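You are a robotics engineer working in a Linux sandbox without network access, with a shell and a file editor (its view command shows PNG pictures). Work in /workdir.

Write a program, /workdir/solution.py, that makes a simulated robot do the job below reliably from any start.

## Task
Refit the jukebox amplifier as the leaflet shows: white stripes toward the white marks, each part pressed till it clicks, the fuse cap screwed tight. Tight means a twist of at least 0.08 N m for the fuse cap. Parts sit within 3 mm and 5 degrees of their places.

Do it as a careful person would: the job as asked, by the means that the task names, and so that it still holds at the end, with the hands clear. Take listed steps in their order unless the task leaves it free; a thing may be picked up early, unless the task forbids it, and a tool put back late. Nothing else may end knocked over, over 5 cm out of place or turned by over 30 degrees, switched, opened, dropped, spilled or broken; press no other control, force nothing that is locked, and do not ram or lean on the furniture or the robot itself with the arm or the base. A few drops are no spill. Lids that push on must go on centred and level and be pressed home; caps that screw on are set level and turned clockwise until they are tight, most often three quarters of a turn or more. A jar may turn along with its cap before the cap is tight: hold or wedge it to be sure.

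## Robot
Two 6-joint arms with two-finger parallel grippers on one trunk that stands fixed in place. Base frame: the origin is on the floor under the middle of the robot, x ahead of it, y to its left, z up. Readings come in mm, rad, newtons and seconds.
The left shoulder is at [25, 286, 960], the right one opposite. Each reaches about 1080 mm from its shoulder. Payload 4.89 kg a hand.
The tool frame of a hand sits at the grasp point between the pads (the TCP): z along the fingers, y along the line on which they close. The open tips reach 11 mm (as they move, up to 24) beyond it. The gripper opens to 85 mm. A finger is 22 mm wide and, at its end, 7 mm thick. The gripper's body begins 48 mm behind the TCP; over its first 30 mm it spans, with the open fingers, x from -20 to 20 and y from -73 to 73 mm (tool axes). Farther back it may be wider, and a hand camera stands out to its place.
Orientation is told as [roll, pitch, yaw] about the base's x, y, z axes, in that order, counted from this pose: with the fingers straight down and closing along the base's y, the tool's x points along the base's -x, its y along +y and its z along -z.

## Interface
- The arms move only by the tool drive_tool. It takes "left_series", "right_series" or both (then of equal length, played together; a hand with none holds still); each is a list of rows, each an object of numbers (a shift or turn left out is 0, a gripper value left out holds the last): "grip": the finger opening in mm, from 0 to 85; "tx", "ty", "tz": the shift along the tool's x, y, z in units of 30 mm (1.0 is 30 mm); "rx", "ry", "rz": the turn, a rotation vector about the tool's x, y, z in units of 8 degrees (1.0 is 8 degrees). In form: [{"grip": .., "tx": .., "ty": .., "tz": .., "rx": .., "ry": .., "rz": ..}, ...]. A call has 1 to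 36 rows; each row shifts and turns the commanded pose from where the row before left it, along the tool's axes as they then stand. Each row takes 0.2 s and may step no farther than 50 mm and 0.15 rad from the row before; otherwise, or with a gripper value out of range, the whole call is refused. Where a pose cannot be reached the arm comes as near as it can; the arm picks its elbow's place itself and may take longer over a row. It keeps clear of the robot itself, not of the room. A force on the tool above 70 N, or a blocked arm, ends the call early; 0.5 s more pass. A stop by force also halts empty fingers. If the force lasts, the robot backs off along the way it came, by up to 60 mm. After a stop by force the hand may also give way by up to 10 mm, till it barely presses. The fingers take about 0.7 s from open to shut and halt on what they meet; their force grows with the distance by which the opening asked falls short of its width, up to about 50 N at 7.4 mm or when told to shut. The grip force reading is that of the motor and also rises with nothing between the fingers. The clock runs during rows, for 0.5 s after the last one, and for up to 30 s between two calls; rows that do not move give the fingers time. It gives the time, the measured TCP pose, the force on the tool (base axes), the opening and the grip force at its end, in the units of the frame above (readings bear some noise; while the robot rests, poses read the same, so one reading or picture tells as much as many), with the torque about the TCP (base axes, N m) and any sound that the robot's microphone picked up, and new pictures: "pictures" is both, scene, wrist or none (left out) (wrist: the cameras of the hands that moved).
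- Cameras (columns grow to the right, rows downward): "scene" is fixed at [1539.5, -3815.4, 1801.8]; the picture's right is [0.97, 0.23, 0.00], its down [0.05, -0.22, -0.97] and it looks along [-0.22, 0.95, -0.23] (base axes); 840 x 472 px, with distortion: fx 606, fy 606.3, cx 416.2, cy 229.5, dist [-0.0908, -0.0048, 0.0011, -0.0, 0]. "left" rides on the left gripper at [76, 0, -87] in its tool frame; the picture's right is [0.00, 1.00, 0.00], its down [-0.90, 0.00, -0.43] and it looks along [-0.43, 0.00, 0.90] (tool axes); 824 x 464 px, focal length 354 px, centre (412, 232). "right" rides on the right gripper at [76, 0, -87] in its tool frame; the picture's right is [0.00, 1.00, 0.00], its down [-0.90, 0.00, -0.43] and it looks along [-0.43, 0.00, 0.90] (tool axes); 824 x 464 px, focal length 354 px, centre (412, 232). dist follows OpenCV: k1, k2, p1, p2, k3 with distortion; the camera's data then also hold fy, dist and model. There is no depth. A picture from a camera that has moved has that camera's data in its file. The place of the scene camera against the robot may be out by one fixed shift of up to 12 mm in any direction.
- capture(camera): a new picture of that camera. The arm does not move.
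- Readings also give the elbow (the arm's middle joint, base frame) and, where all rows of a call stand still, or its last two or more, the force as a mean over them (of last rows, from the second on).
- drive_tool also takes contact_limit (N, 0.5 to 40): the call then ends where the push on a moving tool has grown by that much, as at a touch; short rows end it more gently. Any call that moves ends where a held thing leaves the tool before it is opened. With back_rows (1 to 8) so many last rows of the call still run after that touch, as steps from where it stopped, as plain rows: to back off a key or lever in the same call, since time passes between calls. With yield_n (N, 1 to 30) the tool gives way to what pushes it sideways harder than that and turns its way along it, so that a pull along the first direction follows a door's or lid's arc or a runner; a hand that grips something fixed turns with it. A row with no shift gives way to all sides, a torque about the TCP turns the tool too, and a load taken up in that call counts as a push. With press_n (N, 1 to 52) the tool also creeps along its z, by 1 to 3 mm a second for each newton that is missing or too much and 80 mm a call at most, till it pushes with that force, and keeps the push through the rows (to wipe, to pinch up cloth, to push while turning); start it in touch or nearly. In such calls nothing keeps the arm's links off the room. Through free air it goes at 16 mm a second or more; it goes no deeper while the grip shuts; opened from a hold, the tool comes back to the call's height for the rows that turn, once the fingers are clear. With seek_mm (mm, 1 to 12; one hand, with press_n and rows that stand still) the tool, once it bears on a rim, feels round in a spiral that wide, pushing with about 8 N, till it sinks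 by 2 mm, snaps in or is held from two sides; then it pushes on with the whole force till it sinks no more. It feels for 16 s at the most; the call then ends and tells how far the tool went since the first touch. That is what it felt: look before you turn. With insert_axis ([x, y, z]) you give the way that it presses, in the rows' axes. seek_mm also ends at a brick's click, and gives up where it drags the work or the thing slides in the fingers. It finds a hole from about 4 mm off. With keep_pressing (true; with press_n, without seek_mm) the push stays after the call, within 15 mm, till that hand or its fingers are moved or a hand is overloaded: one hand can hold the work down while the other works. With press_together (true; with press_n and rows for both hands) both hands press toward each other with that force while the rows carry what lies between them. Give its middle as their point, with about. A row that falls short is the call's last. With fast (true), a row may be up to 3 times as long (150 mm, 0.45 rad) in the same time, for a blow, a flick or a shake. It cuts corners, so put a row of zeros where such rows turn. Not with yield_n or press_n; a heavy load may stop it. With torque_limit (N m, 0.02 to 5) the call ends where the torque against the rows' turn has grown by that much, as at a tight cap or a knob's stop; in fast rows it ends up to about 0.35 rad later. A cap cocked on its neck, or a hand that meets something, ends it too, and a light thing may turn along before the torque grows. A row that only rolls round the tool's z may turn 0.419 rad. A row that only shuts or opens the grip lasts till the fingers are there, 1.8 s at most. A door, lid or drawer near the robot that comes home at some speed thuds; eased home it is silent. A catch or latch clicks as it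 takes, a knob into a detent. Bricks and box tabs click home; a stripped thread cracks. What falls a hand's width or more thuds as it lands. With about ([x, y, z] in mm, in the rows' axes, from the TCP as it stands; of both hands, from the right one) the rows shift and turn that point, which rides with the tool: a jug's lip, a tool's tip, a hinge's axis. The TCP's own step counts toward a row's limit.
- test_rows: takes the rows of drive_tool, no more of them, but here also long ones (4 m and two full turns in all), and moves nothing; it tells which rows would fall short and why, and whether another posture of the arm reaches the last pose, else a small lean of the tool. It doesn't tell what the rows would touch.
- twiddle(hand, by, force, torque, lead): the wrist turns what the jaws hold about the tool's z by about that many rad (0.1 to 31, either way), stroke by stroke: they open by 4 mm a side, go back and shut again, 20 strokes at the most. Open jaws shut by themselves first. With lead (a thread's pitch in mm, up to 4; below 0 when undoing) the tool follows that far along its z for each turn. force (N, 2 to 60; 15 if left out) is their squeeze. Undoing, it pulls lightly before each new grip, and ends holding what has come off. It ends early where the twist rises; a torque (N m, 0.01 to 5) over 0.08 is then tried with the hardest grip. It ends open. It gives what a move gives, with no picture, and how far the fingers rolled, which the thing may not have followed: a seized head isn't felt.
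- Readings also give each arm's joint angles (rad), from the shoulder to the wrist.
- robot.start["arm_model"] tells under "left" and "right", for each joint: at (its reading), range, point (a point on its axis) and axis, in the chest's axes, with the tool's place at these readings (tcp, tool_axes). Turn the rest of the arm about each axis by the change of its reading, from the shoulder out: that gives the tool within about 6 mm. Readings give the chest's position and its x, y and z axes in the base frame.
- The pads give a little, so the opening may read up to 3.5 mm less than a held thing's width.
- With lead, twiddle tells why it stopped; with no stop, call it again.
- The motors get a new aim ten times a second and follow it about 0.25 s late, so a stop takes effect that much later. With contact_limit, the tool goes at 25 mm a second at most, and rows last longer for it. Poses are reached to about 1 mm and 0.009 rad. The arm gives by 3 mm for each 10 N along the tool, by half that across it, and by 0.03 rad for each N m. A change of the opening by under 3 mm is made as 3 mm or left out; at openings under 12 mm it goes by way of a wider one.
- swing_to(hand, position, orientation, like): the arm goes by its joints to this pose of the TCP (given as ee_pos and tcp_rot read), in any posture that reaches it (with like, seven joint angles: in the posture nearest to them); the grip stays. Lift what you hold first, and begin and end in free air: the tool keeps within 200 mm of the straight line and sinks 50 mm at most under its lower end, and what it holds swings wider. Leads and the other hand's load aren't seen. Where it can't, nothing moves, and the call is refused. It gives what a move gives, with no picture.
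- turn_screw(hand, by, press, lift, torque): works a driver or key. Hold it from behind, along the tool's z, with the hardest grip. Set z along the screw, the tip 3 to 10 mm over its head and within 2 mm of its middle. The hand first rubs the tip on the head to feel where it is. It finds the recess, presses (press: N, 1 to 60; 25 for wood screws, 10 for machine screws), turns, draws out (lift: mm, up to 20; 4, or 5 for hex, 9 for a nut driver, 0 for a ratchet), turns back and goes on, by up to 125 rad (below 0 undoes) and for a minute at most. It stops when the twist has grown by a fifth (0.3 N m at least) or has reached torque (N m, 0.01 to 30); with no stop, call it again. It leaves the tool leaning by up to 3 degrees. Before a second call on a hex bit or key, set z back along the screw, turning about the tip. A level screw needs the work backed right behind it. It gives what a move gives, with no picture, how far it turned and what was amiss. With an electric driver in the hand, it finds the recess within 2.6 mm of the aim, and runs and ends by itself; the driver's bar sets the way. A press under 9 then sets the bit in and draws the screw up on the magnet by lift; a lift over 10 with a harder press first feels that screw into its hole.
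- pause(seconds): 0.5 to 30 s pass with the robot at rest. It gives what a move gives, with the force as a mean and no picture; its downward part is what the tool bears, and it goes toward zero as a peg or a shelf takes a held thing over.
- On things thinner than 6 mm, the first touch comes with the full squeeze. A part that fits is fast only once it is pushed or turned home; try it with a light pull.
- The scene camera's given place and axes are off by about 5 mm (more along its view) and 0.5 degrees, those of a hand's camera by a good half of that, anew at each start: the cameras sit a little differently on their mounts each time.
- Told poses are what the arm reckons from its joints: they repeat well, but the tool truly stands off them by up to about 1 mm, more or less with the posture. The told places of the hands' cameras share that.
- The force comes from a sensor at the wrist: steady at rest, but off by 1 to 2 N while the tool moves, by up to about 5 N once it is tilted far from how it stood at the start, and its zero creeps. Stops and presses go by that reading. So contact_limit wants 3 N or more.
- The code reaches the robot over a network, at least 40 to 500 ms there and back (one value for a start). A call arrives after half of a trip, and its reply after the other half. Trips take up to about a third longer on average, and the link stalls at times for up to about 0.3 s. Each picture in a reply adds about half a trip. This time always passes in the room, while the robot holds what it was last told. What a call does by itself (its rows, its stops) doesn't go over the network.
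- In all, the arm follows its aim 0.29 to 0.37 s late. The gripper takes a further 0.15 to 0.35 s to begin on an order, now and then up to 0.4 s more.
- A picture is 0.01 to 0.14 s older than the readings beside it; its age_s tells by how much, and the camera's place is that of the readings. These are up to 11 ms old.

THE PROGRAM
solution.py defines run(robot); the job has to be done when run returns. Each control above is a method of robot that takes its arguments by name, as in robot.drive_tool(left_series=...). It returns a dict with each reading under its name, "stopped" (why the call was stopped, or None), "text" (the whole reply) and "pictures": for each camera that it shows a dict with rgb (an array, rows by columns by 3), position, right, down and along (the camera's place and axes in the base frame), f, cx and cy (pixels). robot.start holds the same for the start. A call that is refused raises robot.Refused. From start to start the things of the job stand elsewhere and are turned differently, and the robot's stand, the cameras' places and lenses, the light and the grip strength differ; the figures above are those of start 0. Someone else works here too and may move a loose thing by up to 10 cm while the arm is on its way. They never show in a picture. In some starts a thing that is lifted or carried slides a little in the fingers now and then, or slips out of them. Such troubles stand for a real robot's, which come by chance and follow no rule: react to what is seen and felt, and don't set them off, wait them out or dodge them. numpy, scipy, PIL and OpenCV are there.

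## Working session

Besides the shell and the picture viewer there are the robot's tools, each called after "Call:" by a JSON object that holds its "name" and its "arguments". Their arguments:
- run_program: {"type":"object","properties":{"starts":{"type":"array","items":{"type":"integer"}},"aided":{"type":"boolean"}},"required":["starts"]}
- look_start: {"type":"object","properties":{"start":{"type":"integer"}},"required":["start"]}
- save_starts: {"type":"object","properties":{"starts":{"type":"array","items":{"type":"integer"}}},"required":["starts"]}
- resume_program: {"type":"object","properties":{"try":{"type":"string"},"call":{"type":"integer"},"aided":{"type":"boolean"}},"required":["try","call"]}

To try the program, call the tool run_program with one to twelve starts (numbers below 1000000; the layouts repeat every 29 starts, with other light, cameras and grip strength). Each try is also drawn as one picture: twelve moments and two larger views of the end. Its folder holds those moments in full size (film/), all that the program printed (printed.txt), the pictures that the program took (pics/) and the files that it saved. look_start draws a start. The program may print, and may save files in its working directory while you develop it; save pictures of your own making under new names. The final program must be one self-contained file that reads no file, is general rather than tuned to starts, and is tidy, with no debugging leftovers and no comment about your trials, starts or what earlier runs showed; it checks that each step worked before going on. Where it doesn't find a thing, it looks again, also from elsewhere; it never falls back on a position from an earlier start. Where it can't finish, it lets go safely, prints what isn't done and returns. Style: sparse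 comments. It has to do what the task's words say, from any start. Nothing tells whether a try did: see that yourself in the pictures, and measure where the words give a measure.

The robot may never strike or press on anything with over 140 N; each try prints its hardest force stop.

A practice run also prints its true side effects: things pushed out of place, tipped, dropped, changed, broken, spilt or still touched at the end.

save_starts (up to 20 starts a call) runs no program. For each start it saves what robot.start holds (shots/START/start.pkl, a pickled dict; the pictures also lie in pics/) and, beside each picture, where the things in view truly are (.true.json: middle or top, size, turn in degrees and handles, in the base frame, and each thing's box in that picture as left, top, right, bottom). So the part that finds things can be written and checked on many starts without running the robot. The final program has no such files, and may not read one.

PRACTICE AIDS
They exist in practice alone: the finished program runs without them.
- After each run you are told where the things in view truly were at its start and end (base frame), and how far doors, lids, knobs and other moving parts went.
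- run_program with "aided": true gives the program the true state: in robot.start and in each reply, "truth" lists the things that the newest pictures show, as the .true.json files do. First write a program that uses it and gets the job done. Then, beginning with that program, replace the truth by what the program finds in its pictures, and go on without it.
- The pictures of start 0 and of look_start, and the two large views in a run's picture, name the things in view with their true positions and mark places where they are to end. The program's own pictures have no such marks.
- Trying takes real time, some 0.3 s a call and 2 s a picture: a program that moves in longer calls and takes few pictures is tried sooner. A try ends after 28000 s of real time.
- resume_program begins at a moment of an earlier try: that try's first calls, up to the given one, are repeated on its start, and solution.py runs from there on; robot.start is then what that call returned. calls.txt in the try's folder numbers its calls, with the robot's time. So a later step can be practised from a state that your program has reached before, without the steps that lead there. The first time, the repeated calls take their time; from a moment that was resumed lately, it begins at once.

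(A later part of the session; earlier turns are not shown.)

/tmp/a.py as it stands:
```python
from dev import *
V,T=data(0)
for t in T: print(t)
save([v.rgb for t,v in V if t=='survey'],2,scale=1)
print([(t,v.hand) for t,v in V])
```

```bash
cd /workdir && cat src/d3_scene.py
```

```text
# ---------------------------------------------------------------- the scene

CLUTTER_TOP = 26
LIKELY = 0.3    # the rating from which a part counts as seen


def rectangle(x, y, half_x, half_y):
    outside = np.maximum(np.abs(x) - half_x, np.abs(y) - half_y)
    return (outside < 0) * (outside > -40) - 1.0 * ((outside > 0) & (outside < 25))


def footprint(kind, upright):
    """The pattern, in the layers of Scene.layers, of a part that rests at the origin with its top toward x."""
    def pattern(x, y):
        z, step = x + kind.length / 2, np.hypot(x[0, 1] - x[0, 0], y[0, 1] - y[0, 0])
        depth = np.minimum(kind.radius(z) - np.abs(y), kind.length / 2 - np.abs(x))
        if upright:
            depth = kind.girth - np.hypot(x, y)
        gx, gy = slope(np.clip(np.float32(depth / step), -0.7, 0.7))
        edges = np.array([gx * gx - gy * gy, 2 * gx * gy]) * (z > kind.pins - 8 * upright - 2)
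        zones = np.array([(depth > 0) & (kind.zone(z) == k) for k in range(len(kind.zones))])
        zones = zones / zones.sum((1, 2), keepdims=True) ** 0.5
        ring = (depth < -3) & (depth > -9)
        return [0.25 * ring / ring.sum(), *(1.5 * edges / np.hypot(*edges).sum()), *(zones / zones.sum())]
    return pattern


def lying(kind, place):
    """The pose of a part that lies with its middle over place, its top toward that frame's x."""
    return place @ shift(z=kind.girth) @ turn(y=np.pi / 2) @ shift(z=-kind.length / 2)


def overlap(a, b):
    return gap_to_balls(a.balls(), b.balls()) < -0.6 * min(a.kind.girth, b.kind.girth)


class Scene:
    """What is known of the table and the things on it."""

    def __init__(self):
        self.table, self.chassis, self.block = USUAL_TABLE, None, None
        self.grid = self.bare = self.top = self.clutter = None
        self.leaflets, self.parts, self.fitted, self.mistaken = [], [], [], []

    def bench(self):
        """The chassis frame, turned so that its y points away from the robot."""
        return self.chassis @ turn(z=np.pi * (self.chassis[:2, 1] @ self.chassis[:2, 3] < 0))

    def wanted(self, kind):
        return sum(seat.kind is kind for seat in JOB if seat not in self.fitted)

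    def seated(self, seat):
        return Part(seat.kind, self.chassis @ seat.pose(), (seat.mouth - seat.z) * (seat.kind in (BULB, FUSE)))

    # What stands in the way

    def platforms(self):
        """The chassis box and the valve block."""
        boxes = ((self.chassis, (150, 95, DECK / 2)), (self.block, (93, 85.5, BLOCK_TOP / 2)))
        return [Solid(pose @ shift(z=half[2]), half) for pose, half in boxes if pose is not None]

    def furniture(self):
        if self.grid is None:
            return [Solid(shift(900, 0, self.table), (650, 1500, 268))]
        solids = deck_solids(self.chassis) + [s for pose in self.leaflets for s in leaflet_solids(pose)]
        return self.platforms() + solids + solids_of(map(self.seated, self.fitted))

    def loose_gaps(self, balls, ignore=()):
        gaps = gap_to_solids(balls, solids_of(part for part in self.parts if part not in ignore))
        if self.clutter is None:
            return gaps
        aside = sample(self.clutter, self.grid.cells(balls[..., :3]))
        above = balls[..., 2] - self.table - CLUTTER_TOP
        away = np.where((aside > 0) & (above > 0), np.hypot(aside, above), np.maximum(aside, above))
        return np.minimum(gaps, (away - balls[..., 3]).min(-1))

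    def in_sight(self, eyes, point):
        """Whether no furniture stands between each eye and the point."""
        steps = np.arange(18, 300, 8)
        ray = point + unit(eyes - point)[..., None, :] * steps[:, None]
        beyond = steps > norm(eyes - point, axis=-1)[..., None]
        return gap_to_solids(np.concatenate([ray, -1000.0 * beyond[..., None]], -1), self.furniture(), 3) > 2

    # The map

    def covered(self, solids, margin):
        mask = np.zeros(self.grid.shape, np.uint8)
        for solid in solids:
            cv2.fillConvexPoly(mask, cv2.convexHull(np.int32(self.grid.cells(solid.points()) + 0.5)), 1)
        return cv2.dilate(mask, disc(margin / self.grid.step)) > 0

    def distance_from(self, mask):
        return np.float32(ndimage.distance_transform_edt(~mask) * self.grid.step)

    def map_clutter(self):
        """Notes how far each cell lies from things on the table that are neither parts nor furniture."""
        known = self.covered(self.furniture(), 10) | self.covered(solids_of(self.parts), 4)
        things = cv2.morphologyEx(np.uint8(self.top & ~self.bare & ~known), cv2.MORPH_OPEN, disc(3)) > 0
        self.clutter = self.distance_from(things) - self.distance_from(~things) + 1

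    def bare_pixels(self, view):
        """The plain patches of a picture that lie on what is known to be bare table."""
        patch = view.flatten(view.plain, self.grid, 0, cv2.INTER_NEAREST).ravel()
        count = view.plain.max() + 1
        good = np.bincount(patch, self.bare.ravel(), count) > 0.3 * np.bincount(patch, None, count) + 80
        return good[view.plain] & (view.plain > 0)

    def lay_out(self, views, chassis):
        """Maps the bare table, the leaflets and the block round the chassis."""
        self.chassis, self.table = chassis, chassis[2, 3]
        grid = self.grid = Grid(self.bench() @ shift(100, -20), 640, 400, 2)
        agreed = np.uint8(grid.vote(views, 0, lambda view: view.plain > 0) > 0.9)
        _, patches, sizes, _ = cv2.connectedComponentsWithStats(cv2.morphologyEx(agreed, cv2.MORPH_OPEN, disc(3)))
        self.bare = (patches > 0) & (sizes[patches, 4] * grid.step ** 2 > 20000)
        if not self.bare.any():
            raise Failed('the table does not show')
        shown = grid.vote(views, 0, lambda view: 1) > 0.5
        votes = grid.vote(views, 0, self.bare_pixels)
        self.bare = shown & (votes > -0.9)
        sure = cv2.morphologyEx(np.uint8(votes > 0.9), cv2.MORPH_OPEN, disc(3))
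        self.top = cv2.fillConvexPoly(0 * sure, cv2.convexHull(cv2.findNonZero(sure)), 1) > 0

        behind = grid.y > 190
        yaws = np.arange(-12, 13, 1.5) * DEG
        match, yaw = grid.search([shown - 2.0 * self.bare], lambda x, y: rectangle(x, y, 212, 98), 260, yaws)
        self.leaflets = []
        for _ in range(2):
            self.leaflets.append(grid.peak(np.where(behind, match, -np.inf), yaw)[0])
            behind = behind & (grid.distance(self.leaflets[-1][:3, 3]) > 420)
        self.find_block(views)
        self.map_clutter()

    def find_block(self, views):
        def top(x, y):
            pattern = rectangle(x, y, 92.5, 85)
            for hole_x, hole_y, radius, _ in itertools.chain(*BLOCK_HOLES.values()):
                pattern[np.hypot(x - hole_x, y - hole_y) < radius] = -3
            return pattern / np.abs(pattern).sum()

        pose, _ = self.grid.peak(*self.grid.search([self.grid.vote(views, BLOCK_TOP, wooden)], top, 160, circle(60)))
        close, yaws = Grid(pose, 180, 180, 1), np.arange(-5, 5.1, 0.5) * DEG
        pose, match = close.peak(*close.search([close.vote(views, BLOCK_TOP, wooden)], top, 130, yaws))
        self.block = pose if match > 0.45 else None

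    def refresh(self, views, point):
        """Brings the map round a point up to date."""
        near, shown, bare = self.grid.distance(point) < 130, True, False
        for view in views:
            view.set_bare(self.bare_pixels(view))
            shown &= view.flatten(view.unhidden(self.furniture(), self.table), self.grid) > 0.99
            bare |= view.flatten(view.bare, self.grid) > 0
        self.bare = np.where(near, bare | self.bare & ~shown, self.bare)

    def remove(self, part):
        self.parts.remove(part)
        self.bare |= self.covered(part.solids(), 4)

    # The parts

    def layers(self, views, kind, level, height):
        """Maps at a height over the table: of bare table, of edges by their direction, and of a kind's materials."""
        grid, fine = self.grid, Grid(self.grid.pose, self.grid.x.max(), self.grid.y.max(), self.grid.step / 2)
        bare, sums, total = 0, np.zeros((2 + len(kind.zones), *grid.shape), np.float32), 1e-3
        solids = [solid for solid in self.furniture() if solid.points()[:, 2].max() > self.table + level + 1]
        for view in views:
            eye = view.camera[:3, 3]
            above = float(eye[2] - self.table - height)
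            weight = (above ** 2 * 300 / (grid.distance(eye) ** 2 + above ** 2) ** 1.5) ** 4
            weight *= view.flatten(view.unhidden(solids, self.table + height), grid, height)
            gx, gy = slope(view.flatten(view.tone[..., 0], fine, height))
            edges = [cv2.pyrDown(e / (gx * gx + gy * gy + 0.04 ** 2)) for e in (gx * gx - gy * gy, 2 * gx * gy)]
            tone = view.flatten(view.against_table(), grid, height)
            sums += weight * np.array(edges + [likeness(tone, name) for _, name in kind.zones])
            bare, total = np.maximum(bare, view.flatten(view.bare, grid, height) * (weight > 1e-3)), total + weight
        return [bare, *(sums[:2] / total), *(sums[2:] / total * (1 - bare))]

    def propose(self, views, kind, upright, level, where):
        """Yields the parts that the pictures suggest, resting at a level on the cells that where marks."""
        layers = self.layers(views, kind, level, level + (kind.length if upright else kind.girth))
        match, yaw = self.grid.search(layers, footprint(kind, upright), max(kind.length / 2, kind.girth) + 14,
                                      [0] if upright else circle(36))
        match[~where] = 0
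        for _ in range(self.wanted(kind) + 2):
            place, best = self.grid.peak(match, yaw)
            if best < (0.6 if level else 1):
                break
            match[self.grid.distance(place[:3, 3]) < 0.2 * kind.length + kind.girth] = 0
            place = shift(z=level) @ place
            yield Part(kind, place if upright else lying(kind, place))

    def rate(self, views, part, sides=()):
        """Refits a resting part, either way round, in the nearest views that show it, and rates it from 0 to 1."""
        kind, points = part.kind, part.balls()[:, :3]
        views = [view for view in views
                 if view.read(view.clear, points).mean() > 0.8 and self.in_sight(view.camera[:3, 3], part.centre)]
        views = sorted(views, key=lambda view: norm(view.camera[:3, 3] - part.centre))[:3]
        if not views:
            return 0
        two_way = kind is SHIELD or part.lies and kind in (SMALL, COVER, KNOB, FUSE_CAP)
        ways = [part.pose] + [part.turned_over()] * two_way
        fits = [fit_part(kind, views, pose, (3, 0.1, 1.5) if part.lies else (2.5, 0.02, 0.7), part.sunk) for pose in ways]
        if part.lies:
            fits += [fit_part(kind, views, frame(side * np.cross(UP, pose[:3, 2])) @ pose, (1.2, 0.06, 0.8))
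                     for pose, _ in fits for side in sides]
        part.pose, edges = max(fits, key=lambda fit: fit[1] + 0.08 * right_way_round(kind, views, fit[0]))
        return edges * (0.7 if part.sunk else colour_match(part, views) ** 0.5)

    def still_there(self, view, part):
        """Rates from 0 to 1 how well one more view shows a part where it was seen."""
        view.set_bare(self.bare_pixels(view))
        pose, edges = fit_part(part.kind, [view], part.pose, (2, 0.03, 0.3), part.sunk)
        there = Part(part.kind, pose)
        return edges * (norm(there.centre - part.centre) < 3.5) * (0.7 if part.sunk else colour_match(there, [view]) ** 0.5)

    def find_parts(self, views):
        """Takes stock of the parts that are not fitted yet."""
        for view in views:
            view.set_bare(self.bare_pixels(view))
        table = (self.distance_from(self.top) < 20) & ~self.bare & ~self.covered(self.furniture(), 4)
        self.parts = []

        def accept(guesses):
            rated = [(self.rate(views, part), part) for part in guesses]
            for rating, part in sorted(rated, key=lambda r: -r[0] * (r[1].kind.length * r[1].kind.girth) ** 0.25):
                known_false = any(p.kind is part.kind and norm(p.centre - part.centre) < 8 for p in self.mistaken)
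                taken = any(overlap(part, other) for other in self.parts)
                if rating > LIKELY and part.kind in missing() and not (known_false or taken):
                    self.parts.append(part)

        def missing():
            return [kind for kind in KINDS if sum(part.kind is kind for part in self.parts) < self.wanted(kind)]

        holes = [Part(kind, self.block @ shift(x, y, z), BLOCK_TOP - z) for kind in missing()
                 for x, y, _, z in BLOCK_HOLES.get(kind, ()) if self.block is not None]
        accept(holes + [part for kind in missing() if kind is not FUSE
                        for part in self.propose(views, kind, kind.flat, 0, table)])
        seat = JOB[len(self.fitted)]
        if all(part.kind is not seat.kind for part in self.parts):
            accept(self.strays(views, seat, table))
        self.map_clutter()

    def strays(self, views, seat, table):
        """Yields guesses for a part that has been left in its seat, or has fallen."""
        home = self.seated(seat)
        for height in (0, 3, 6):
            yield Part(seat.kind, shift(z=height) @ home.pose, max(home.sunk - height, 0))
        for view in views:
            view.bare = view.bare | cv2.morphologyEx(np.uint8(green(view) | wooden(view)), cv2.MORPH_OPEN, disc(4))
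        taken = self.covered(self.furniture()[len(self.platforms()):], 4)
        tops = [(2 * box.half[2], (self.distance_from(~self.covered([box], 0)) > 12) & ~taken) for box in self.platforms()]
        for level, where in [(0, table)] + tops:
            for upright in (False, True) if seat.kind in (KNOB, FUSE_CAP, COVER, SHIELD) else (False,):
                yield from self.propose(views, seat.kind, upright, level, where)
```

```bash
cd /workdir && cat src/e_motion.py src/x_a_state.py src/x_dev.py dev.py
```

```text
# ---------------------------------------------------------------- moving

MARGIN = 12
TRUNK = [Solid(shift(-40, 0, 750), (170, 250, 750)), Solid(shift(0, 0, 900), (150, 510, 120))]


class Arm:
    def __init__(self, name, start):
        self.name = name
        side = 1 if name == 'left' else -1
        self.chain = Chain(side, np.add(start['chest position'], start['arm_model'][name]['point'][0]))
        self.mount, self.cast = np.zeros(6), colour_cast(start['pictures'][name]['rgb'])
        self.load, self.held_width = None, 0
        self.read(start)
        self.aim = self.measured
        self.rest = self.chain.joints(shift(400, side * 560, USUAL_TABLE + 380) @ DOWN)

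    def read(self, reply):
        def value(key):
            return np.asarray(reply[f'{self.name}_{key}'], float)

        self.measured = frame(value('ee_pos'), Rotation.from_euler('xyz', value('tcp_rot')).as_matrix()) @ DOWN
        self.q = np.delete(value('joint angles'), 2)
        self.opening, self.force, self.torque = float(value('width')), value('force'), value('torque')

    def balls(self, q, opening=None, loaded=True):
        tool, links = self.chain.forward(q)
        own = hand_balls(min(round(self.opening if opening is None else opening), 85))
        if self.load and loaded:
            own = np.vstack([own, self.load.balls()])
        return np.concatenate([placed(tool, own), links], -2)

    def roll_left(self, q):
        """How far the wrist can still roll about the tool's z."""
        return JOINTS_HIGH[5] + self.chain.side * q[..., 5]

    def reaches(self, paths):
        """Joint angles along paths (n, k, 4, 4), and which paths the arm can follow."""
        q = self.chain.joints(paths)
        return q, np.isfinite(q).all((1, 2)) & (np.abs(np.diff(q, axis=1)) < 0.7).all((1, 2))


class Mover:
    """Plans and makes moves that keep clear of the scene."""

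    def __init__(self, robot, scene):
        self.robot, self.scene = robot, scene
        self.arms = [Arm(name, robot.start) for name in ('left', 'right')]
        self.random = np.random.default_rng(0)
        self.clicks = self.pops = 0

    def other(self, arm):
        return self.arms[arm is self.arms[0]]

    def gaps(self, balls, ignore=(), squeeze=0, floor=0):
        """How far spheres are from all but the arms; loose things count as smaller by squeeze, the table as lower by floor."""
        but_upper_arm = balls - [0, 0, 0, 1000] * (balls[..., 3:] == LINK_RADII[-1])
        return np.min([gap_to_solids(balls, self.scene.furniture()), gap_to_solids(but_upper_arm, TRUNK),
                       (balls[..., 2] - balls[..., 3]).min(-1) - self.scene.table + floor,
                       self.scene.loose_gaps(balls, ignore) + squeeze], axis=0)

    def room(self, arm, balls, *options, **more):
        """The same for an arm's spheres, counting the other arm as parked."""
        other = self.other(arm)
        parked = other.balls(other.rest, 85, loaded=False)
        return np.minimum(self.gaps(balls, *options, **more), gap_to_balls(balls, parked[parked[:, 3] > 20]) - 8)

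    def gaps_on_way(self, arm, q, opening=None):
        balls, other = arm.balls(q, opening), self.other(arm)
        return np.minimum(self.gaps(balls), gap_to_balls(balls, other.balls(other.q)))

    def sweep(self, arm, a, b):
        """Joint angles from a to b, in steps that a row can take."""
        t = np.linspace(0, 1, 41)
        poses = arm.chain.forward(a + (b - a) * t[:, None])[0]
        steps = inv(poses[:-1]) @ poses[1:]
        length = np.r_[0, np.cumsum(np.maximum(norm(steps[:, :3, 3], axis=1) / 42, angle_of(steps) / 0.13) + 1e-6)]
        t = np.interp(np.linspace(0, length[-1], int(length[-1]) + 2), length, t)
        return a + (b - a) * t[1:, None]

    def route(self, arm, goal):
        """Joint waypoints to the goal, or None."""
        start = arm.q
        ends = self.gaps_on_way(arm, np.array([start, goal]))
        places = arm.chain.forward(np.array([start, goal]))[0]
        if not ends[1] > -1:
            return None

        def clear(a, b):
            q = np.linspace(a, b, 3 * len(self.sweep(arm, a, b)) + 1)
            away = norm(arm.chain.forward(q)[0][:, None, :3, 3] - places[:, :3, 3], axis=-1)
            return (self.gaps_on_way(arm, q) >= np.minimum(MARGIN, (ends - 1 + 0.1 * away).min(1))).all()

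        if clear(start, goal):
            return [goal]
        lifts = [shift(z=z) @ shift(*-back * unit((p[:3, 3] - arm.chain.base) * [1, 1, 0])) @ p
                 for p in places for z, back in ((60, 0), (130, 30), (220, 100), (300, 200))]
        nodes = [q for q in arm.chain.joints(np.array(lifts)) if np.isfinite(q[0])]
        for spread in (0.0, 0.3, 0.6, 0.9, 0.4):
            mix = self.random.random((14, 1))
            extra = start * mix + goal * (1 - mix) + spread * self.random.normal(size=(14, 6))
            extra[:, 1] -= self.random.uniform(0.1, 0.6, 14)
            nodes += list(np.clip(extra, JOINTS_LOW, JOINTS_HIGH))
            nodes = [q for q, gap in zip(nodes, self.gaps_on_way(arm, np.array(nodes))) if gap > MARGIN]
            path = shortest_path([start, goal] + nodes, clear)
            if path:
                return path
        return None

    def take(self, reply):
        for arm in self.arms:
            arm.read(reply)
        self.clicks += any(word in str(reply.get('heard')) for word in ('snap', 'click'))
        self.pops += 'pop' in str(reply.get('heard'))
        return reply

    def drive(self, arm, rows, **options):
        """Plays rows, and tells whether they ran to their end."""
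        for k in range(0, len(rows), 36):
            try:
                reply = self.robot.drive_tool(**{arm.name + '_series': rows[k:k + 36]}, **options)
            except self.robot.Refused as refusal:
                arm.aim = arm.measured
                raise Failed(refusal) from refusal
            stopped = self.take(reply)['stopped']
            if stopped:
                arm.aim = arm.measured
                break
        for holder in self.arms:
            if holder.load and holder.opening < max(holder.held_width - 5, 2):
                holder.load = None
                raise Failed('the part slipped out')
        return not stopped

    def follow(self, arm, poses, **options):
        steps = inv(np.concatenate([arm.aim[None], poses[:-1]])) @ poses
        turns = Rotation.from_matrix(steps[:, :3, :3]).as_rotvec() / (8 * DEG)
        rows = [dict(zip(('tx', 'ty', 'tz', 'rx', 'ry', 'rz'), map(float, [*step[:3, 3] / 30, *rv])))
                for step, rv in zip(steps, turns)]
        arm.aim = poses[-1]
        return self.drive(arm, rows, **options)

    def straight(self, arm, pose, step=20, **options):
        return self.follow(arm, np.concatenate([between(arm.aim, pose, step), [pose]]), **options)

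    def go(self, arm, pose):
        """Moves through free air, making room first if the other arm is in the way and holds nothing."""
        goal, other = arm.chain.joints(pose), self.other(arm)
        for aside in ([], [other], [arm, other]):
            for parker in aside:
                if parker is arm or not parker.load:
                    self.park(parker)
            if self.move(arm, goal):
                return
        raise Failed(f'no clear way for the {arm.name} arm')

    def move(self, arm, goal):
        """Moves to joint angles; tells whether there was a way."""
        way, pose = self.route(arm, goal), arm.chain.forward(goal)[0]
        if not way:
            return False
        legs = [self.sweep(arm, a, b) for a, b in zip([arm.q] + way, way)]
        self.settle(arm)
        done = self.follow(arm, arm.chain.forward(np.vstack([np.vstack([leg, leg[-1]]) for leg in legs]))[0])
        if self.settle(arm) or not done:
            if norm(arm.measured[:3, 3] - pose[:3, 3]) > 15:
                raise Failed(f'the {arm.name} arm was held up')
            self.straight(arm, pose)
        return True

    def settle(self, arm):
        """In free air the hand is where it was sent: mends the reckoning of that, and tells whether it had to."""
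        for _ in range(2):
            if norm(arm.measured[:3, 3] - arm.aim[:3, 3]) < 1.8 and angle_of(inv(arm.aim) @ arm.measured) < 0.02:
                return False
            self.drive(arm, [{}] * 2)
        arm.aim = arm.measured
        return True

    def park(self, arm):
        return norm(arm.q - arm.rest) < 0.1 or self.move(arm, arm.rest)

    def grip(self, arm, opening):
        self.drive(arm, [{'grip': float(np.clip(opening, 0, 85))}])

    def ready(self, arm, opening):
        """Sets the opening of an empty hand, parking it first if its fingers would touch anything."""
        if abs(min(opening, 85) - arm.opening) > 1.5:
            if min(self.gaps_on_way(arm, arm.q, width) for width in np.linspace(arm.opening, opening, 6)) < 3:
                self.go(arm, arm.chain.forward(arm.rest)[0])
            self.grip(arm, opening)

    def picture(self, arm):
        return self.view(arm, self.robot.capture(camera=arm.name)['pictures'][arm.name])

    def view(self, arm, picture):
        return View(picture, arm, self.arms)


def shortest_path(nodes, clear):
    """The way from the first node to the second, testing only those legs that a shortest way uses."""
    nodes = np.array(nodes)
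    cost = norm((nodes[:, None] - nodes) * [3, 3, 2, 1, 1, 0.5], axis=-1) + 0.5
    cost[0, 1] = cost[1, 0] = np.inf
    tested = set()
    while True:
        before = dijkstra(cost, indices=0, return_predecessors=True)[1]
        path = [1]
        while path[0] > 0:
            path.insert(0, before[path[0]])
        if path[0] < 0:
            return None
        for a, b in zip(path, path[1:]):
            if (a, b) not in tested and not clear(nodes[a], nodes[b]):
                cost[a, b] = cost[b, a] = np.inf
                break
            tested.add((a, b))
        else:
            return list(nodes[path[1:]])




# ---- dev only: saving the fitter's state
import pickle
def freeze(o):
    if isinstance(o, Kind): return ('#kind', o.name)
    if isinstance(o, Seat): return ('#seat', JOB.index(o))
    if type(o).__name__ in ('Scene', 'Part', 'Grid', 'Arm', 'Chain', 'Fitter', 'Grasps'):
        return ('#obj', type(o).__name__, {k: freeze(v) for k, v in vars(o).items() if k != 'robot'})
    return [freeze(x) for x in o] if isinstance(o, list) else o
def thaw(o):
    if isinstance(o, list): return [thaw(x) for x in o]
    if not (isinstance(o, tuple) and o and isinstance(o[0], str) and o[0][0] == '#'): return o
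    if o[0] == '#kind': return next(k for k in KINDS if k.name == o[1])
    if o[0] == '#seat': return JOB[o[1]]
    c = globals()[o[1]]; x = c.__new__(c); x.__dict__.update({k: thaw(v) for k, v in o[2].items()}); return x
def load_state(f): return thaw(pickle.load(open(f, 'rb')))


# ---- dev only
import pickle, time, traceback
np.set_printoptions(suppress=True, precision=1, linewidth=200)
_out = open('trace.txt', 'w'); _print = print
def print(*a): _print(*a, file=_out, flush=True)
SEEN = set()
def short(t):
    t = str(t); key = ''.join(c for c in t if c.isalpha()).replace('left', '').replace('right', '')
    if key in SEEN: return t[t.find(':') + 1:][:45] if ':' in t else t[:45]
    SEEN.add(key); return t
class Spy:
    def __init__(s, robot): s.r, s.start, s.Refused, s.n, s.truth, s.last = robot, robot.start, robot.Refused, 0, robot.start.get('truth'), {}
    def __getattr__(s, name):
        def call(**k):
            r = getattr(s.r, name)(**k); s.n += 1
            if name == 'capture': s.truth = r.get('truth')
            else: s.last = r
            opts = {a: b for a, b in k.items() if 'series' not in a and a != 'insert_axis'}
            if name != 'capture' and (r['stopped'] or r.get('heard') or name != 'drive_tool' or 'press_n' in k):
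                h = 'left' if 'left_series' in k or k.get('hand') == 'left' else 'right'
                print('   #%d' % s.n, h[0], opts, 'z', r[h + '_ee_pos'][2], 'F', r[h + '_force'], 'w', r[h + '_width'], r.get('heard') or '', r.get('the %s tool went since the first touch' % h, ''), short(r['stopped']))
            return r
        return call
LOG, STACK = [], []
def true_of(f, part, pose):
    c = apply(pose, [0, 0, part.kind.length / 2]); T = [t for t in f.robot.truth or [] if part.kind.name in t['name']]
    if not T: return 'no truth'
    t = min(T, key=lambda t: norm(t['centre'] - c))
    return 'err %s tilt %.0f/%s yaw %.0f/%s' % (c - t['centre'], np.arccos(pose[2, 2]) / DEG, t['tilt'], np.arctan2(pose[1, 0], pose[0, 0]) / DEG, t['yaw'])
def spy_on(name):
    old = getattr(Fitter, name)
    def new(self, *a, **k):
        STACK.append(name); t0, n0 = time.process_time(), self.robot.n
        try: r = old(self, *a, **k)
        finally: STACK.pop()
        note = ''
        if name == 'locate': note = '%.2f ' % r + true_of(self, a[0], a[0].pose)
        if name == 'plan_pick' and r: note = 'c %.1f %s p%.0f s%.0f w%.0f play %d' % (r[0], r[1].name, np.arccos(-r[2].pose[2, 2]) / DEG, apply(r[2].pose, [0, 0, tip(r[2].width)])[2], r[2].width, r[3])
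        if name in ('hold', 'inspect'): note = '%s w %.1f foot %s axis %s' % (a[0].name, a[0].opening, a[0].load.pose[:3, 3], a[0].load.pose[:3, 2] / DEG)
        if name in ('push', 'lower'): note = 'z %.1f F %s' % (a[0].measured[2, 3] - (a[2][2, 3] if name == 'lower' else a[1] + 4), a[0].force)
        if name == 'height_in': note = '%.1f' % r
        if name == 'fit': note = '===== ' + a[0].kind.name; pickle.dump(LOG, open('log.pkl', 'wb'))
        if name in ('find_chassis', 'take_stock'): note = 'table %.1f, %d parts %s' % (self.scene.table, len(self.scene.parts), [(p.kind.name, true_start(self, p)) for p in self.scene.parts if true_start(self, p) > 4])
        print(' ' * len(STACK) + name, '#%d-%d' % (n0 + 1, self.robot.n), '%.0fs' % (time.process_time() - t0), note)
        return r
    setattr(Fitter, name, new)
def true_start(f, p):
    return round(min([norm(t['centre'] - p.centre) for l in LOG[-20:] for t in l['truth'] or [] if p.kind.name in t['name']] or [0]))
for _n in 'find_chassis height_in take_stock locate plan_pick drag hold hand_over inspect put_down lower push press_on_top screw fit'.split(): spy_on(_n)
_view = Mover.view
def view(self, arm, picture):
    v = _view(self, arm, picture); d = {k: x for k, x in v.__dict__.items() if k != 'rgb'}
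    LOG.append(dict(n=self.robot.n, view=d, tag=tuple(STACK), truth=self.robot.truth, seat=len(self.scene.fitted), chassis=self.scene.chassis,
                    loads={a.name: (a.load.kind.name, a.load.pose.copy(), a.held_width) for a in self.arms if a.load}, parts=[(p.kind.name, p.pose.copy(), p.sunk) for p in self.scene.parts]))
    return v
Mover.view = view
_fit_held = fit_held
def fit_held(arm, views):
    before = arm.load.centre; r = _fit_held(arm, views)
    print('    fit_held %.2f moved %s' % (r, arm.load.centre - before), true_of(FITTER[0], arm.load, arm.measured @ arm.load.pose)); return r
_socket_offset = socket_offset
def socket_offset(view, chassis):
    r = _socket_offset(view, chassis); a = [a for a in FITTER[0].arms if a.load][0]
    print('    sockets', np.array(r), true_of(FITTER[0], a.load, a.measured @ a.load.pose)); return r
_settle = Mover.settle
def settle(self, arm):
    d = arm.measured[:3, 3] - arm.aim[:3, 3]; a = angle_of(inv(arm.aim) @ arm.measured); r = _settle(self, arm)
    if r and norm(d) > 7: print('   #%d ASTRAY' % self.robot.n, arm.name, d, '%.3f' % a, 'q', arm.q.round(2).tolist(), self.other(arm).q.round(2).tolist())
    return r
Mover.settle = settle
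_still = Scene.still_there
def still(self, view, part):
    r = _still(self, view, part); print('    still %.2f' % r, true_of(FITTER[0], part, part.pose)); return r
Scene.still_there = still
_centre_stripe = centre_stripe
def centre_stripe(arm, view):
    r = _centre_stripe(arm, view); print('    stripe %.1f' % (r / DEG)); return r
FITTER = []; _init = Fitter.__init__
def init(self, *a): _init(self, *a); FITTER.append(self)
Fitter.__init__ = init
def dump(tag, *extra):
    f = FITTER[0]; pickle.dump(freeze([f, *extra]), open('state_%04d_%s.pkl' % (f.robot.n, tag), 'wb'))
_go = Mover.go
def go(self, arm, pose):
    try: return _go(self, arm, pose)
    except Failed as e:
        if 'way' in str(e) or 'held up' in str(e):
            dump('go', arm.name, pose); print('   #%d GO FAILED' % self.robot.n, arm.name, [fr.name for fr in traceback.extract_stack()[-7:-1] if fr.name not in ('new', 'go')], str(e)[-8:])
        raise
Mover.go = go
_fit = Fitter.fit
def fit(self, seat): dump('fit'); return _fit(self, seat)
Fitter.fit = fit
def attach(robot):
    name = open('/workdir/resume.txt').read().strip(); f = load_state(name)[0]; f.robot = robot; FITTER.append(f)
    robot.n = int(name.split('_')[-2]); return f
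def resumed(robot):
    f = attach(robot)
    try:
        for seat in JOB[len(f.scene.fitted):][:int(open('/workdir/count.txt').read())]: f.fit(seat)
    except Failed as trouble: print('Stopped:', trouble)
    f.clear_away()
_run = run
def run(robot):
    try: (_run if 'arm_model' in robot.start and 'left' in robot.start.get('pictures', ()) else resumed)(Spy(robot))
    except Exception: print(traceback.format_exc()); _print('CRASH', traceback.format_exc()[-200:])
    pickle.dump(LOG, open('log.pkl', 'wb'))
    _print('fitted', len(FITTER[0].scene.fitted)); print('cpu %.0f' % time.process_time(), 'clock', FITTER[0].robot.last.get('clock'))
import pickle, glob, json, time, sys, os
for _f in sorted(glob.glob('/workdir/src/[a-w]*_*.py')) + ['/workdir/src/x_a_state.py']: exec(compile(open(_f).read(), _f, 'exec'))
np.set_printoptions(suppress=True, precision=2, linewidth=170)
def mkview(d):
    v = View.__new__(View); v.__dict__.update(d); return v
def data(s, cal=False):
    log = pickle.load(open(f'/workdir/data/{s}.pkl', 'rb')); T = {}
    for _, _, tr in log:
        for t in tr: T[(t['name'], tuple(t['centre']))] = t
    V = [(t, mkview(v)) for t, v, _ in log]; cast = {v.hand: colour_cast(v.rgb) for _, v in V[:2]}
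    for _, v in V: v.cast = cast[v.hand]
    if cal:
        m, C = pickle.load(open('/workdir/data/cal.pkl', 'rb'))[s]
        for _, v in V: v.mount[:] = m[v.hand]
        return V, list(T.values()), C
    return V, list(T.values())
def save(ims, cols, f='m', scale=1):
    ims = [np.clip(i, 0, 255).astype(np.uint8) for i in ims]; ims = [np.dstack([i] * 3) if i.ndim == 2 else i for i in ims]
    h, w = max(i.shape[0] for i in ims), max(i.shape[1] for i in ims)
    ims = [cv2.copyMakeBorder(i, 0, h - i.shape[0] + 2, 0, w - i.shape[1] + 2, 0) for i in ims]
    ims += [ims[0] * 0] * (-len(ims) % cols)
    im = np.vstack([np.hstack(ims[k:k + cols]) for k in range(0, len(ims), cols)])
    cv2.imwrite(f'/workdir/view/{f}.png', cv2.resize(im, None, fx=scale, fy=scale, interpolation=cv2.INTER_AREA if scale < 1 else cv2.INTER_CUBIC)[..., ::-1])
def label(im, t, p=(3, 12), c=(255, 255, 0), s=.4):
    im = np.ascontiguousarray(im); cv2.putText(im, str(t), p, 0, s, c, 1, cv2.LINE_AA); return im
def truth(T, name): return [t for t in T if name in t['name']]
def true_chassis(T):
    ch = truth(T, 'chassis')[0]; C = shift(*ch['centre'][:2], 730) @ turn(z=ch['yaw'] * DEG)
    return C, (C if abs(ch['yaw']) < 110 else C @ turn(z=np.pi))
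NAME = {k.name: k for k in KINDS}; NAME['cartridge fuse'] = FUSE
def draw(v, kind, pose, half=60, zoom=2, col=(0, 255, 0)):
    c = v.project(apply(pose, [0, 0, kind.length / 2])); M = np.array([[zoom, 0, zoom * (half - c[0])], [0, zoom, zoom * (half - c[1])]])
    im = cv2.warpAffine(v.rgb, M, (int(2 * half * zoom),) * 2, flags=cv2.INTER_CUBIC)
    if col:
        for p in v.project(apply(pose, outline(kind, apply(inv(pose), v.camera[:3, 3]))[0])): cv2.circle(im, np.int32(M @ [*p, 1] + .5), 0, col, -1)
    return im
def best_views(V, p, n=3):
    ok = [v for v in V if v.read(v.clear, p + np.array([[30, 0, 0], [-30, 0, 0], [0, 30, 0], [0, -30, 0], [0, 0, 0]])).min() > .99]
    return sorted(ok, key=lambda v: norm(v.camera[:3, 3] - p))[:n]
def scene(s):
    S = pickle.load(open(f'/workdir/data/sc/{s}.pkl', 'rb'))
    for p in S.parts: p.kind = NAME[p.kind.name]
    S.grid = Grid(S.grid.pose, 640, 400, 2); S.mistaken = []
    return S
def runlog(r):
    d = glob.glob(f'/workdir/runs/{r}')[0]; L = pickle.load(open(d + '/log.pkl', 'rb'))
    F = [f for f in sorted(glob.glob(d + '/pics/*.png'), key=lambda f: (int(os.path.basename(f).split('_')[0]), f)) if 'scene' not in f]
    for l, f in zip(L, F): l['file'] = f
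    return d, L
def lview(l):
    v = mkview(l['view']); assert v.hand in l['file']; v.rgb = cv2.imread(l['file'])[..., ::-1].copy(); return v
def locates(r):
    """(views, kind, survey pose, sunk, truth) for each close look"""
    d, L = runlog(r); out = []
    for a, b in zip(L, L[1:]):
        if a['tag'][-1:] == b['tag'][-1:] == ('locate',) and b['n'] - a['n'] <= 3 and not (out and out[-1][5] is a):
            V = [lview(a), lview(b)]
            k, p, sunk = min(a['parts'], key=lambda p: sum(norm(v.project(apply(p[1], [0, 0, NAME[p[0]].length / 2])) - [412, 170]) for v in V))
            T = truth(a['truth'] + b['truth'], k); c = apply(p, [0, 0, NAME[k].length / 2])
            out.append((V, NAME[k], p, sunk, min(T, key=lambda t: norm(t['centre'] - c)) if T else None, b))
    for o in out:
        for v in o[0]: v.set_bare(v.plain == np.bincount(v.plain.ravel())[1:].argmax() + 1)
    return out
```

```bash
cd /workdir && grep -n -B8 -A3 "in the way" runs/034_start3/trace.txt | head -60; ls runs/034_start3/*.pkl | tail -4; echo; grep -n -B8 -A3 "in the way" runs/034_start24/trace.txt | head -50;  ls runs/034_start24/*.pkl | tail -4; head -30 runs/034_start14/trace.txt
```

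```text
167-   #550 r {} z 868.5 F [-3.2, -2.9, 23.9] w 0.0 snap  None
168-  push #548-553 0s z 6.3 F [1.2 0.7 7.2]
169- press_on_top #539-554 1s 
170-fit #492-554 6s ===== valve shield
171- locate #555-560 1s 0.65 err [ 0.4 -0.8 -1.2] tilt 90/90 yaw -72/20.0
172- plan_pick #561-560 1s c 3.6 right p90 s14 w32 play 8
173-    still 0.64 err [ 0.4 -0.8 -1.2] tilt 90/90 yaw -72/20.0
174-   #564 r {'contact_limit': 6} z 773.9 F [-0.5, -0.1, 0.8] w 40.0    the force on the tool changed by as much as 
175:capacitor: something is in the way
176- take_stock #567-587 13s table 730.1, 4 parts []
177- locate #588-593 1s 0.65 err [ 0.6 -0.6 -1. ] tilt 89/90 yaw -68/20.0
178- plan_pick #594-593 1s c 3.8 right p90 s11 w32 play 8
179-    still 0.61 err [ 0.6 -0.6 -1. ] tilt 89/90 yaw -68/20.0
180-   #597 r {'contact_limit': 6} z 773.9 F [-0.1, 0.3, 0.7] w 39.6    the force on the tool changed by as much as 
181:capacitor: something is in the way
182- take_stock #603-621 13s table 730.1, 4 parts []
183- locate #622-627 1s 0.67 err [ 0.4 -0.9 -1.1] tilt 89/90 yaw -71/20.0
184- plan_pick #628-627 1s c 3.6 right p90 s14 w32 play 8
185-    still 0.64 err [ 0.4 -0.9 -1.1] tilt 89/90 yaw -71/20.0
186-   #631 r {'contact_limit': 6} z 774.0 F [-0.5, 0.1, -0.5] w 40.0    the force on the tool changed by as much as 
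187:capacitor: something is in the way
188- take_stock #634-655 14s table 730.1, 4 parts []
189- locate #656-661 1s 0.63 err [ 0.2 -0.6 -0.9] tilt 90/90 yaw -71/20.0
190- plan_pick #662-661 0s c 3.6 right p90 s15 w32 play 8
191-    still 0.64 err [ 0.2 -0.6 -0.9] tilt 90/90 yaw -71/20.0
192-   #665 r {'contact_limit': 6} z 773.1 F [-0.3, 0.6, -0.6] w 40.0    the force on the tool changed by as much as 
193:capacitor: something is in the way
194- take_stock #671-692 14s table 730.1, 4 parts []
195- locate #693-698 1s 0.64 err [ 0.3 -0.8 -0.7] tilt 89/90 yaw -71/20.0
196- plan_pick #699-698 0s c 3.2 right p90 s9 w32 play 16
197-    still 0.64 err [ 0.3 -0.8 -0.7] tilt 89/90 yaw -71/20.0
198-   #702 r {'contact_limit': 6} z 773.2 F [-0.4, 0.5, 0.1] w 48.5    the force on the tool changed by as much as 
199:capacitor: something is in the way
200- take_stock #706-729 14s table 730.1, 4 parts []
201- locate #730-735 1s 0.65 err [ 0.4 -0.9 -0.9] tilt 90/90 yaw -70/20.0
202- plan_pick #736-735 0s c 2.7 right p90 s12 w32 play 16
203-    still 0.64 err [ 0.4 -0.9 -0.9] tilt 90/90 yaw -70/20.0
204-   #739 r {'contact_limit': 6} z 774.2 F [-1.3, -0.3, 0.5] w 48.5    the force on the tool changed by as much as 
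205:capacitor: something is in the way
206- take_stock #745-763 15s table 730.1, 4 parts []
207- locate #764-772 1s 0.65 err [ 0.3 -0.7 -1. ] tilt 90/90 yaw -70/20.0
208- plan_pick #773-772 1s c 2.7 right p90 s12 w32 play 16
209-    still 0.65 err [ 0.3 -0.7 -1. ] tilt 90/90 yaw -70/20.0
210-   #776 r {'contact_limit': 6} z 774.3 F [-0.5, -0.1, 1.2] w 48.5    the force on the tool changed by as much as 
211:capacitor: something is in the way
212- take_stock #779-794 14s table 730.1, 4 parts []
213- locate #795-800 1s 0.65 err [ 0.5 -0.7 -1.1] tilt 89/90 yaw -71/20.0
214- plan_pick #801-800 1s c 3.0 right p90 s11 w32 play 16
215-    still 0.64 err [ 0.5 -0.7 -1.1] tilt 89/90 yaw -71/20.0
216-   #804 r {'contact_limit': 6} z 774.3 F [0.0, -0.4, 1.3] w 48.1    the force on the tool changed by as much as 
217:capacitor: something is in the way
218- take_stock #810-828 14s table 730.1, 4 parts []
219- locate #829-835 1s 0.65 err [ 0.6 -0.3 -1.5] tilt 90/90 yaw -71/20.0
220- plan_pick #836-835 1s c 3.0 right p90 s11 w32 play 16
221-    still 0.63 err [ 0.6 -0.3 -1.5] tilt 90/90 yaw -71/20.0
222-   #839 r {'contact_limit': 6} z 774.3 F [-1.0, -0.1, 0.6] w 48.5    the force on the tool changed by as much as 
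223:capacitor: something is in the way
224- take_stock #842-857 14s table 730.1, 4 parts []
225- locate #858-863 1s 0.65 err [ 0.5 -0.7 -0.4] tilt 89/90 yaw -71/20.0
226- plan_pick #864-863 0s c 3.0 right p90 s10 w32 play 16
runs/034_start3/state_0398_fit.pkl
runs/034_start3/state_0444_fit.pkl
runs/034_start3/state_0491_fit.pkl
runs/034_start3/state_0554_fit.pkl

12-pilot bulb: none is in sight
13- take_stock #89-103 20s table 729.7, 15 parts [('valve shield', 5), ('lamp cover', 1040), ('pilot bulb', 648)]
14-pilot bulb: it is not where it was seen
15- take_stock #105-119 21s table 729.7, 15 parts []
16- locate #120-125 1s 0.33 err [0.  0.3 1.1] tilt 93/90 yaw -104/168.0
17- plan_pick #126-125 1s c 7.4 left p105 s11 w10 play 8
18-    still 0.49 err [0.  0.3 1.1] tilt 93/90 yaw -104/168.0
19-   #133 l {'contact_limit': 6} z 776.6 F [0.8, -0.4, 0.8] w 18.0   stopped in row 6 (left hand): the force on the tool changed by as much as was asked; the commanded pose now lies on the row's line, as far along as the tool got
20:pilot bulb: something is in the way
21- take_stock #139-157 22s table 729.7, 15 parts [('valve shield', 5), ('valve shield', 7)]
22- locate #158-162 1s 0.33 err [0.5 0.8 0.1] tilt 93/90 yaw -104/168.0
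23- plan_pick #163-162 1s c 10.1 left p105 s12 w10 play 5
--
155- drag #640-645 0s 
156- take_stock #646-665 20s table 729.7, 8 parts [('valve shield', 5), ('valve shield', 651), ('valve shield', 7)]
157-small valve: it cannot be picked up
158- take_stock #667-684 19s table 729.7, 8 parts [('valve shield', 6), ('valve shield', 8)]
159- locate #685-693 1s 0.45 err [ 0.6 -1.7 -0.2] tilt 91/90 yaw 120/24.0
160- plan_pick #694-693 0s c 4.5 right p90 s6 w21 play 8
161-    still 0.45 err [ 0.6 -1.7 -0.2] tilt 91/90 yaw 120/24.0
162-   #697 r {'contact_limit': 6} z 773.5 F [2.7, 0.2, 0.9] w 28.4    the force on the tool changed by as much as 
163:small valve: something is in the way
164- take_stock #700-718 20s table 729.7, 8 parts []
165- locate #719-724 1s 0.43 err [ 0.2 -1.   0.4] tilt 93/90 yaw 115/24.0
166- plan_pick #725-724 0s c 3.7 right p90 s5 w21 play 8
167-    still 0.38 err [ 0.2 -1.   0.4] tilt 93/90 yaw 115/24.0
168-   #728 r {'contact_limit': 6} z 773.6 F [1.0, 0.9, 1.8] w 28.8    the force on the tool changed by as much as 
169:small valve: something is in the way
170- take_stock #734-752 18s table 729.7, 8 parts [('valve shield', 8)]
171- locate #753-761 1s 0.43 err [ 0.8 -2.  -0.9] tilt 92/90 yaw 115/24.0
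172- plan_pick #762-761 0s c 5.0 right p90 s8 w21 play 5
173-    still 0.46 err [ 0.8 -2.  -0.9] tilt 92/90 yaw 115/24.0
174-   #765 r {'contact_limit': 6} z 773.2 F [1.7, 0.5, 0.9] w 25.9    the force on the tool changed by as much as 
175:small valve: something is in the way
176- take_stock #768-783 19s table 729.7, 8 parts [('valve shield', 5), ('valve shield', 647)]
177- locate #784-789 1s 0.45 err [ 0.6 -1.6 -0.3] tilt 91/90 yaw 118/24.0
178- plan_pick #790-789 0s c 4.9 right p90 s4 w21 play 8
179-    still 0.46 err [ 0.6 -1.6 -0.3] tilt 91/90 yaw 118/24.0
180-   #793 r {'contact_limit': 6} z 773.5 F [2.3, 1.3, 0.4] w 28.1    the force on the tool changed by as much as 
181:small valve: something is in the way
182- take_stock #796-814 19s table 729.7, 8 parts [('valve shield', 6)]
183- locate #815-820 1s 0.45 err [ 0.6 -1.5 -0.4] tilt 90/90 yaw 116/24.0
184- plan_pick #821-820 0s c 5.5 right p90 s6 w21 play 5
185-    still 0.45 err [ 0.6 -1.5 -0.4] tilt 90/90 yaw 116/24.0
186-   #824 r {'contact_limit': 6} z 773.2 F [2.3, 1.6, 0.7] w 25.9    the force on the tool changed by as much as 
187:small valve: something is in the way
188- take_stock #830-854 20s table 729.7, 8 parts [('valve shield', 7), ('valve shield', 8)]
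189- locate #855-860 1s 0.46 err [ 0.5 -1.6 -0.5] tilt 90/90 yaw 135/24.0
190- plan_pick #861-860 0s c 5.5 right p90 s6 w21 play 5
191-    still 0.45 err [ 0.5 -1.6 -0.5] tilt 90/90 yaw 135/24.0
runs/034_start24/state_0376_fit.pkl
runs/034_start24/state_0417_fit.pkl
runs/034_start24/state_0461_fit.pkl
runs/034_start24/state_0511_fit.pkl
find_chassis #1-41 32s table 730.2, 11 parts []
pilot bulb: none is in sight
 take_stock #43-57 25s table 730.2, 11 parts [('valve shield', 5), ('output valve', 452)]
pilot bulb: none is in sight
 take_stock #59-75 21s table 730.2, 15 parts [('capacitor', 8), ('output valve', 7)]
 locate #76-80 0s 0.69 err [ 0.9 -0.5  0.6] tilt 90/90 yaw -43/140.0
 plan_pick #81-80 0s c 4.0 right p90 s2 w10 play 5
    still 0.61 err [ 0.9 -0.5  0.6] tilt 90/90 yaw -43/140.0
   #84 r {'contact_limit': 6} z 767.2 F [-0.6, -0.2, 2.1] w 15.1   stopped in row 7 (right hand): the force on the tool changed by as much as was asked; the commanded pose now lies on the row's line, as far along as the tool got
pilot bulb: something is in the way
 take_stock #87-105 26s table 730.2, 11 parts [('valve shield', 5), ('valve shield', 5)]
pilot bulb: none is in sight
 take_stock #107-127 26s table 730.2, 12 parts [('output valve', 460)]
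pilot bulb: none is in sight
 take_stock #129-143 21s table 730.2, 15 parts [('capacitor', 8), ('output valve', 6)]
 locate #144-148 0s 0.67 err [ 1.  -0.5  0.7] tilt 90/90 yaw -36/140.0
 plan_pick #149-148 0s c 4.0 right p90 s2 w10 play 5
    still 0.66 err [ 1.  -0.5  0.7] tilt 90/90 yaw -36/140.0
   #152 r {'contact_limit': 6} z 767.1 F [0.2, -0.5, 2.7] w 14.8    the force on the tool changed by as much as 
pilot bulb: something is in the way
 take_stock #158-176 28s table 730.2, 11 parts [('valve shield', 9)]
pilot bulb: none is in sight
 take_stock #178-192 22s table 730.2, 15 parts [('valve shield', 5), ('valve shield', 6), ('valve shield', 7)]
 locate #193-196 0s 0.65 err [ 1.  -0.7  0.5] tilt 89/90 yaw -40/140.0
 plan_pick #197-196 0s c 4.0 right p90 s2 w10 play 5
    still 0.66 err [ 1.  -0.7  0.5] tilt 89/90 yaw -40/140.0
   #200 r {'contact_limit': 6} z 767.0 F [-0.2, -0.9, 2.5] w 14.4    the force on the tool changed by as much as 
pilot bulb: something is in the way
 take_stock #206-221 19s table 730.2, 15 parts [('capacitor', 8), ('output valve', 7)]
 locate #222-229 0s 0.69 err [ 1.2 -0.4  0.5] tilt 89/90 yaw -36/140.0
```

```bash
cd /workdir && cat t/a.py t/k.py t/g.py; ls t data data/sc | head -120
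```

```text
from dev import *
import resource
GT=pickle.load(open('data/gt.pkl','rb')); os.makedirs('data/sc',exist_ok=True)
for s in map(int,sys.argv[1:]):
    V,T,C=data(s,True); V=[v for t,v in V if t!='calib']; t0=time.time()
    S=Scene(); S.lay_out(V,C); t1=time.time(); found=set(); S.find_parts(V); bad=[]; e=0
    for p in S.parts:
        g=[i for i,g in enumerate(GT[s]) if NAME[g[0]] is p.kind and norm(np.array(g[4]['centre'])-p.centre)<8]; found|=set(g)
        if not g: bad.append((p.kind.name,p.centre.round()))
        else: e=max(e,norm(np.array(GT[s][g[0]][4]['centre'])-p.centre))
    print(s,'%.0f+%.0f s, %d MB, err %.1f'%(t1-t0,time.time()-t1,resource.getrusage(0).ru_maxrss/1000,e),[(g[0],g[4]['tilt']) for i,g in enumerate(GT[s]) if i not in found],bad)
    pickle.dump(S,open(f'data/sc/{s}.pkl','wb'))
from dev import *
class A: pass
ims=[]
for r in sys.argv[1:]:
  d,L=runlog(r)
  for i,hv in enumerate(L):
    if hv['tag'][-1:]==('lower',) and NAME[list(hv['loads'].values())[0][0]].keyed and L[i-1]['tag'][-1]=='inspect':
        h,(k,p,w)=list(hv['loads'].items())[0]; a=A(); a.name=h; a.load=Part(NAME[k],p); v=lview(L[i-1])
        held=v.tools[h]@p
        ways=np.column_stack([v.camera[:3,:2],unit(apply(held,[0,0,19])-v.camera[:3,3])])
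        place=lambda x,_=None: frame(ways@x)@held
        x,s=fit_outline(BASE,[v],place,[1.5,1.5,6]); print(k,x,s)
        ims+=[draw(v,BASE,place(x),55,4,None),draw(v,BASE,place(x),55,4)]
save(ims[:8],4)
from dev import *
class A: pass
for d in sorted(glob.glob('runs/%s*'%sys.argv[1])):
  d,L=runlog(os.path.basename(d)); out=[]
  for i,hv in enumerate(L):
    if hv['tag'][-1:]==('lower',) and NAME[list(hv['loads'].values())[0][0]].keyed and L[i-1]['tag'][-1]=='inspect':
        h,(k,p,w)=list(hv['loads'].items())[0]; a=A(); a.name=h; a.load=Part(NAME[k],p)
        try: c=centre_stripe(a,lview(L[i-1]))
        except Failed: c=np.nan
        P=hv['view']['tools'][h]@p; t=min(truth(hv['truth'],k),key=lambda t:norm(t['centre']-P[:3,3]))
        e=wrap(np.arctan2(P[1,0],P[0,0])+np.pi/2-t['yaw']*DEG); out.append('%s %.1f>%.1f'%(k[:3],e/DEG,(e+c)/DEG))
  print(d[-7:],out)
data:
0.pkl
1.pkl
10.pkl
11.pkl
12.pkl
13.pkl
14.pkl
15.pkl
16.pkl
17.pkl
18.pkl
19.pkl
2.pkl
20.pkl
21.pkl
22.pkl
23.pkl
24.pkl
25.pkl
26.pkl
27.pkl
28.pkl
3.pkl
4.pkl
5.pkl
6.pkl
7.pkl
8.pkl
9.pkl
cal.pkl
gt.pkl
sc
small.pkl

data/sc:
0.pkl
1.pkl
10.pkl
11.pkl
12.pkl
13.pkl
14.pkl
15.pkl
16.pkl
17.pkl
18.pkl
19.pkl
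2.pkl
20.pkl
21.pkl
22.pkl
23.pkl
24.pkl
25.pkl
26.pkl
27.pkl
28.pkl
3.pkl
4.pkl
5.pkl
6.pkl
7.pkl
8.pkl
9.pkl

t:
a.py
b.py
c.py
d.py
e.py
f.py
g.py
gt.py
h.py
i.py
j.py
k.py
l.py
m.py
n.py
o.py
p.py
q.py
r.py
```

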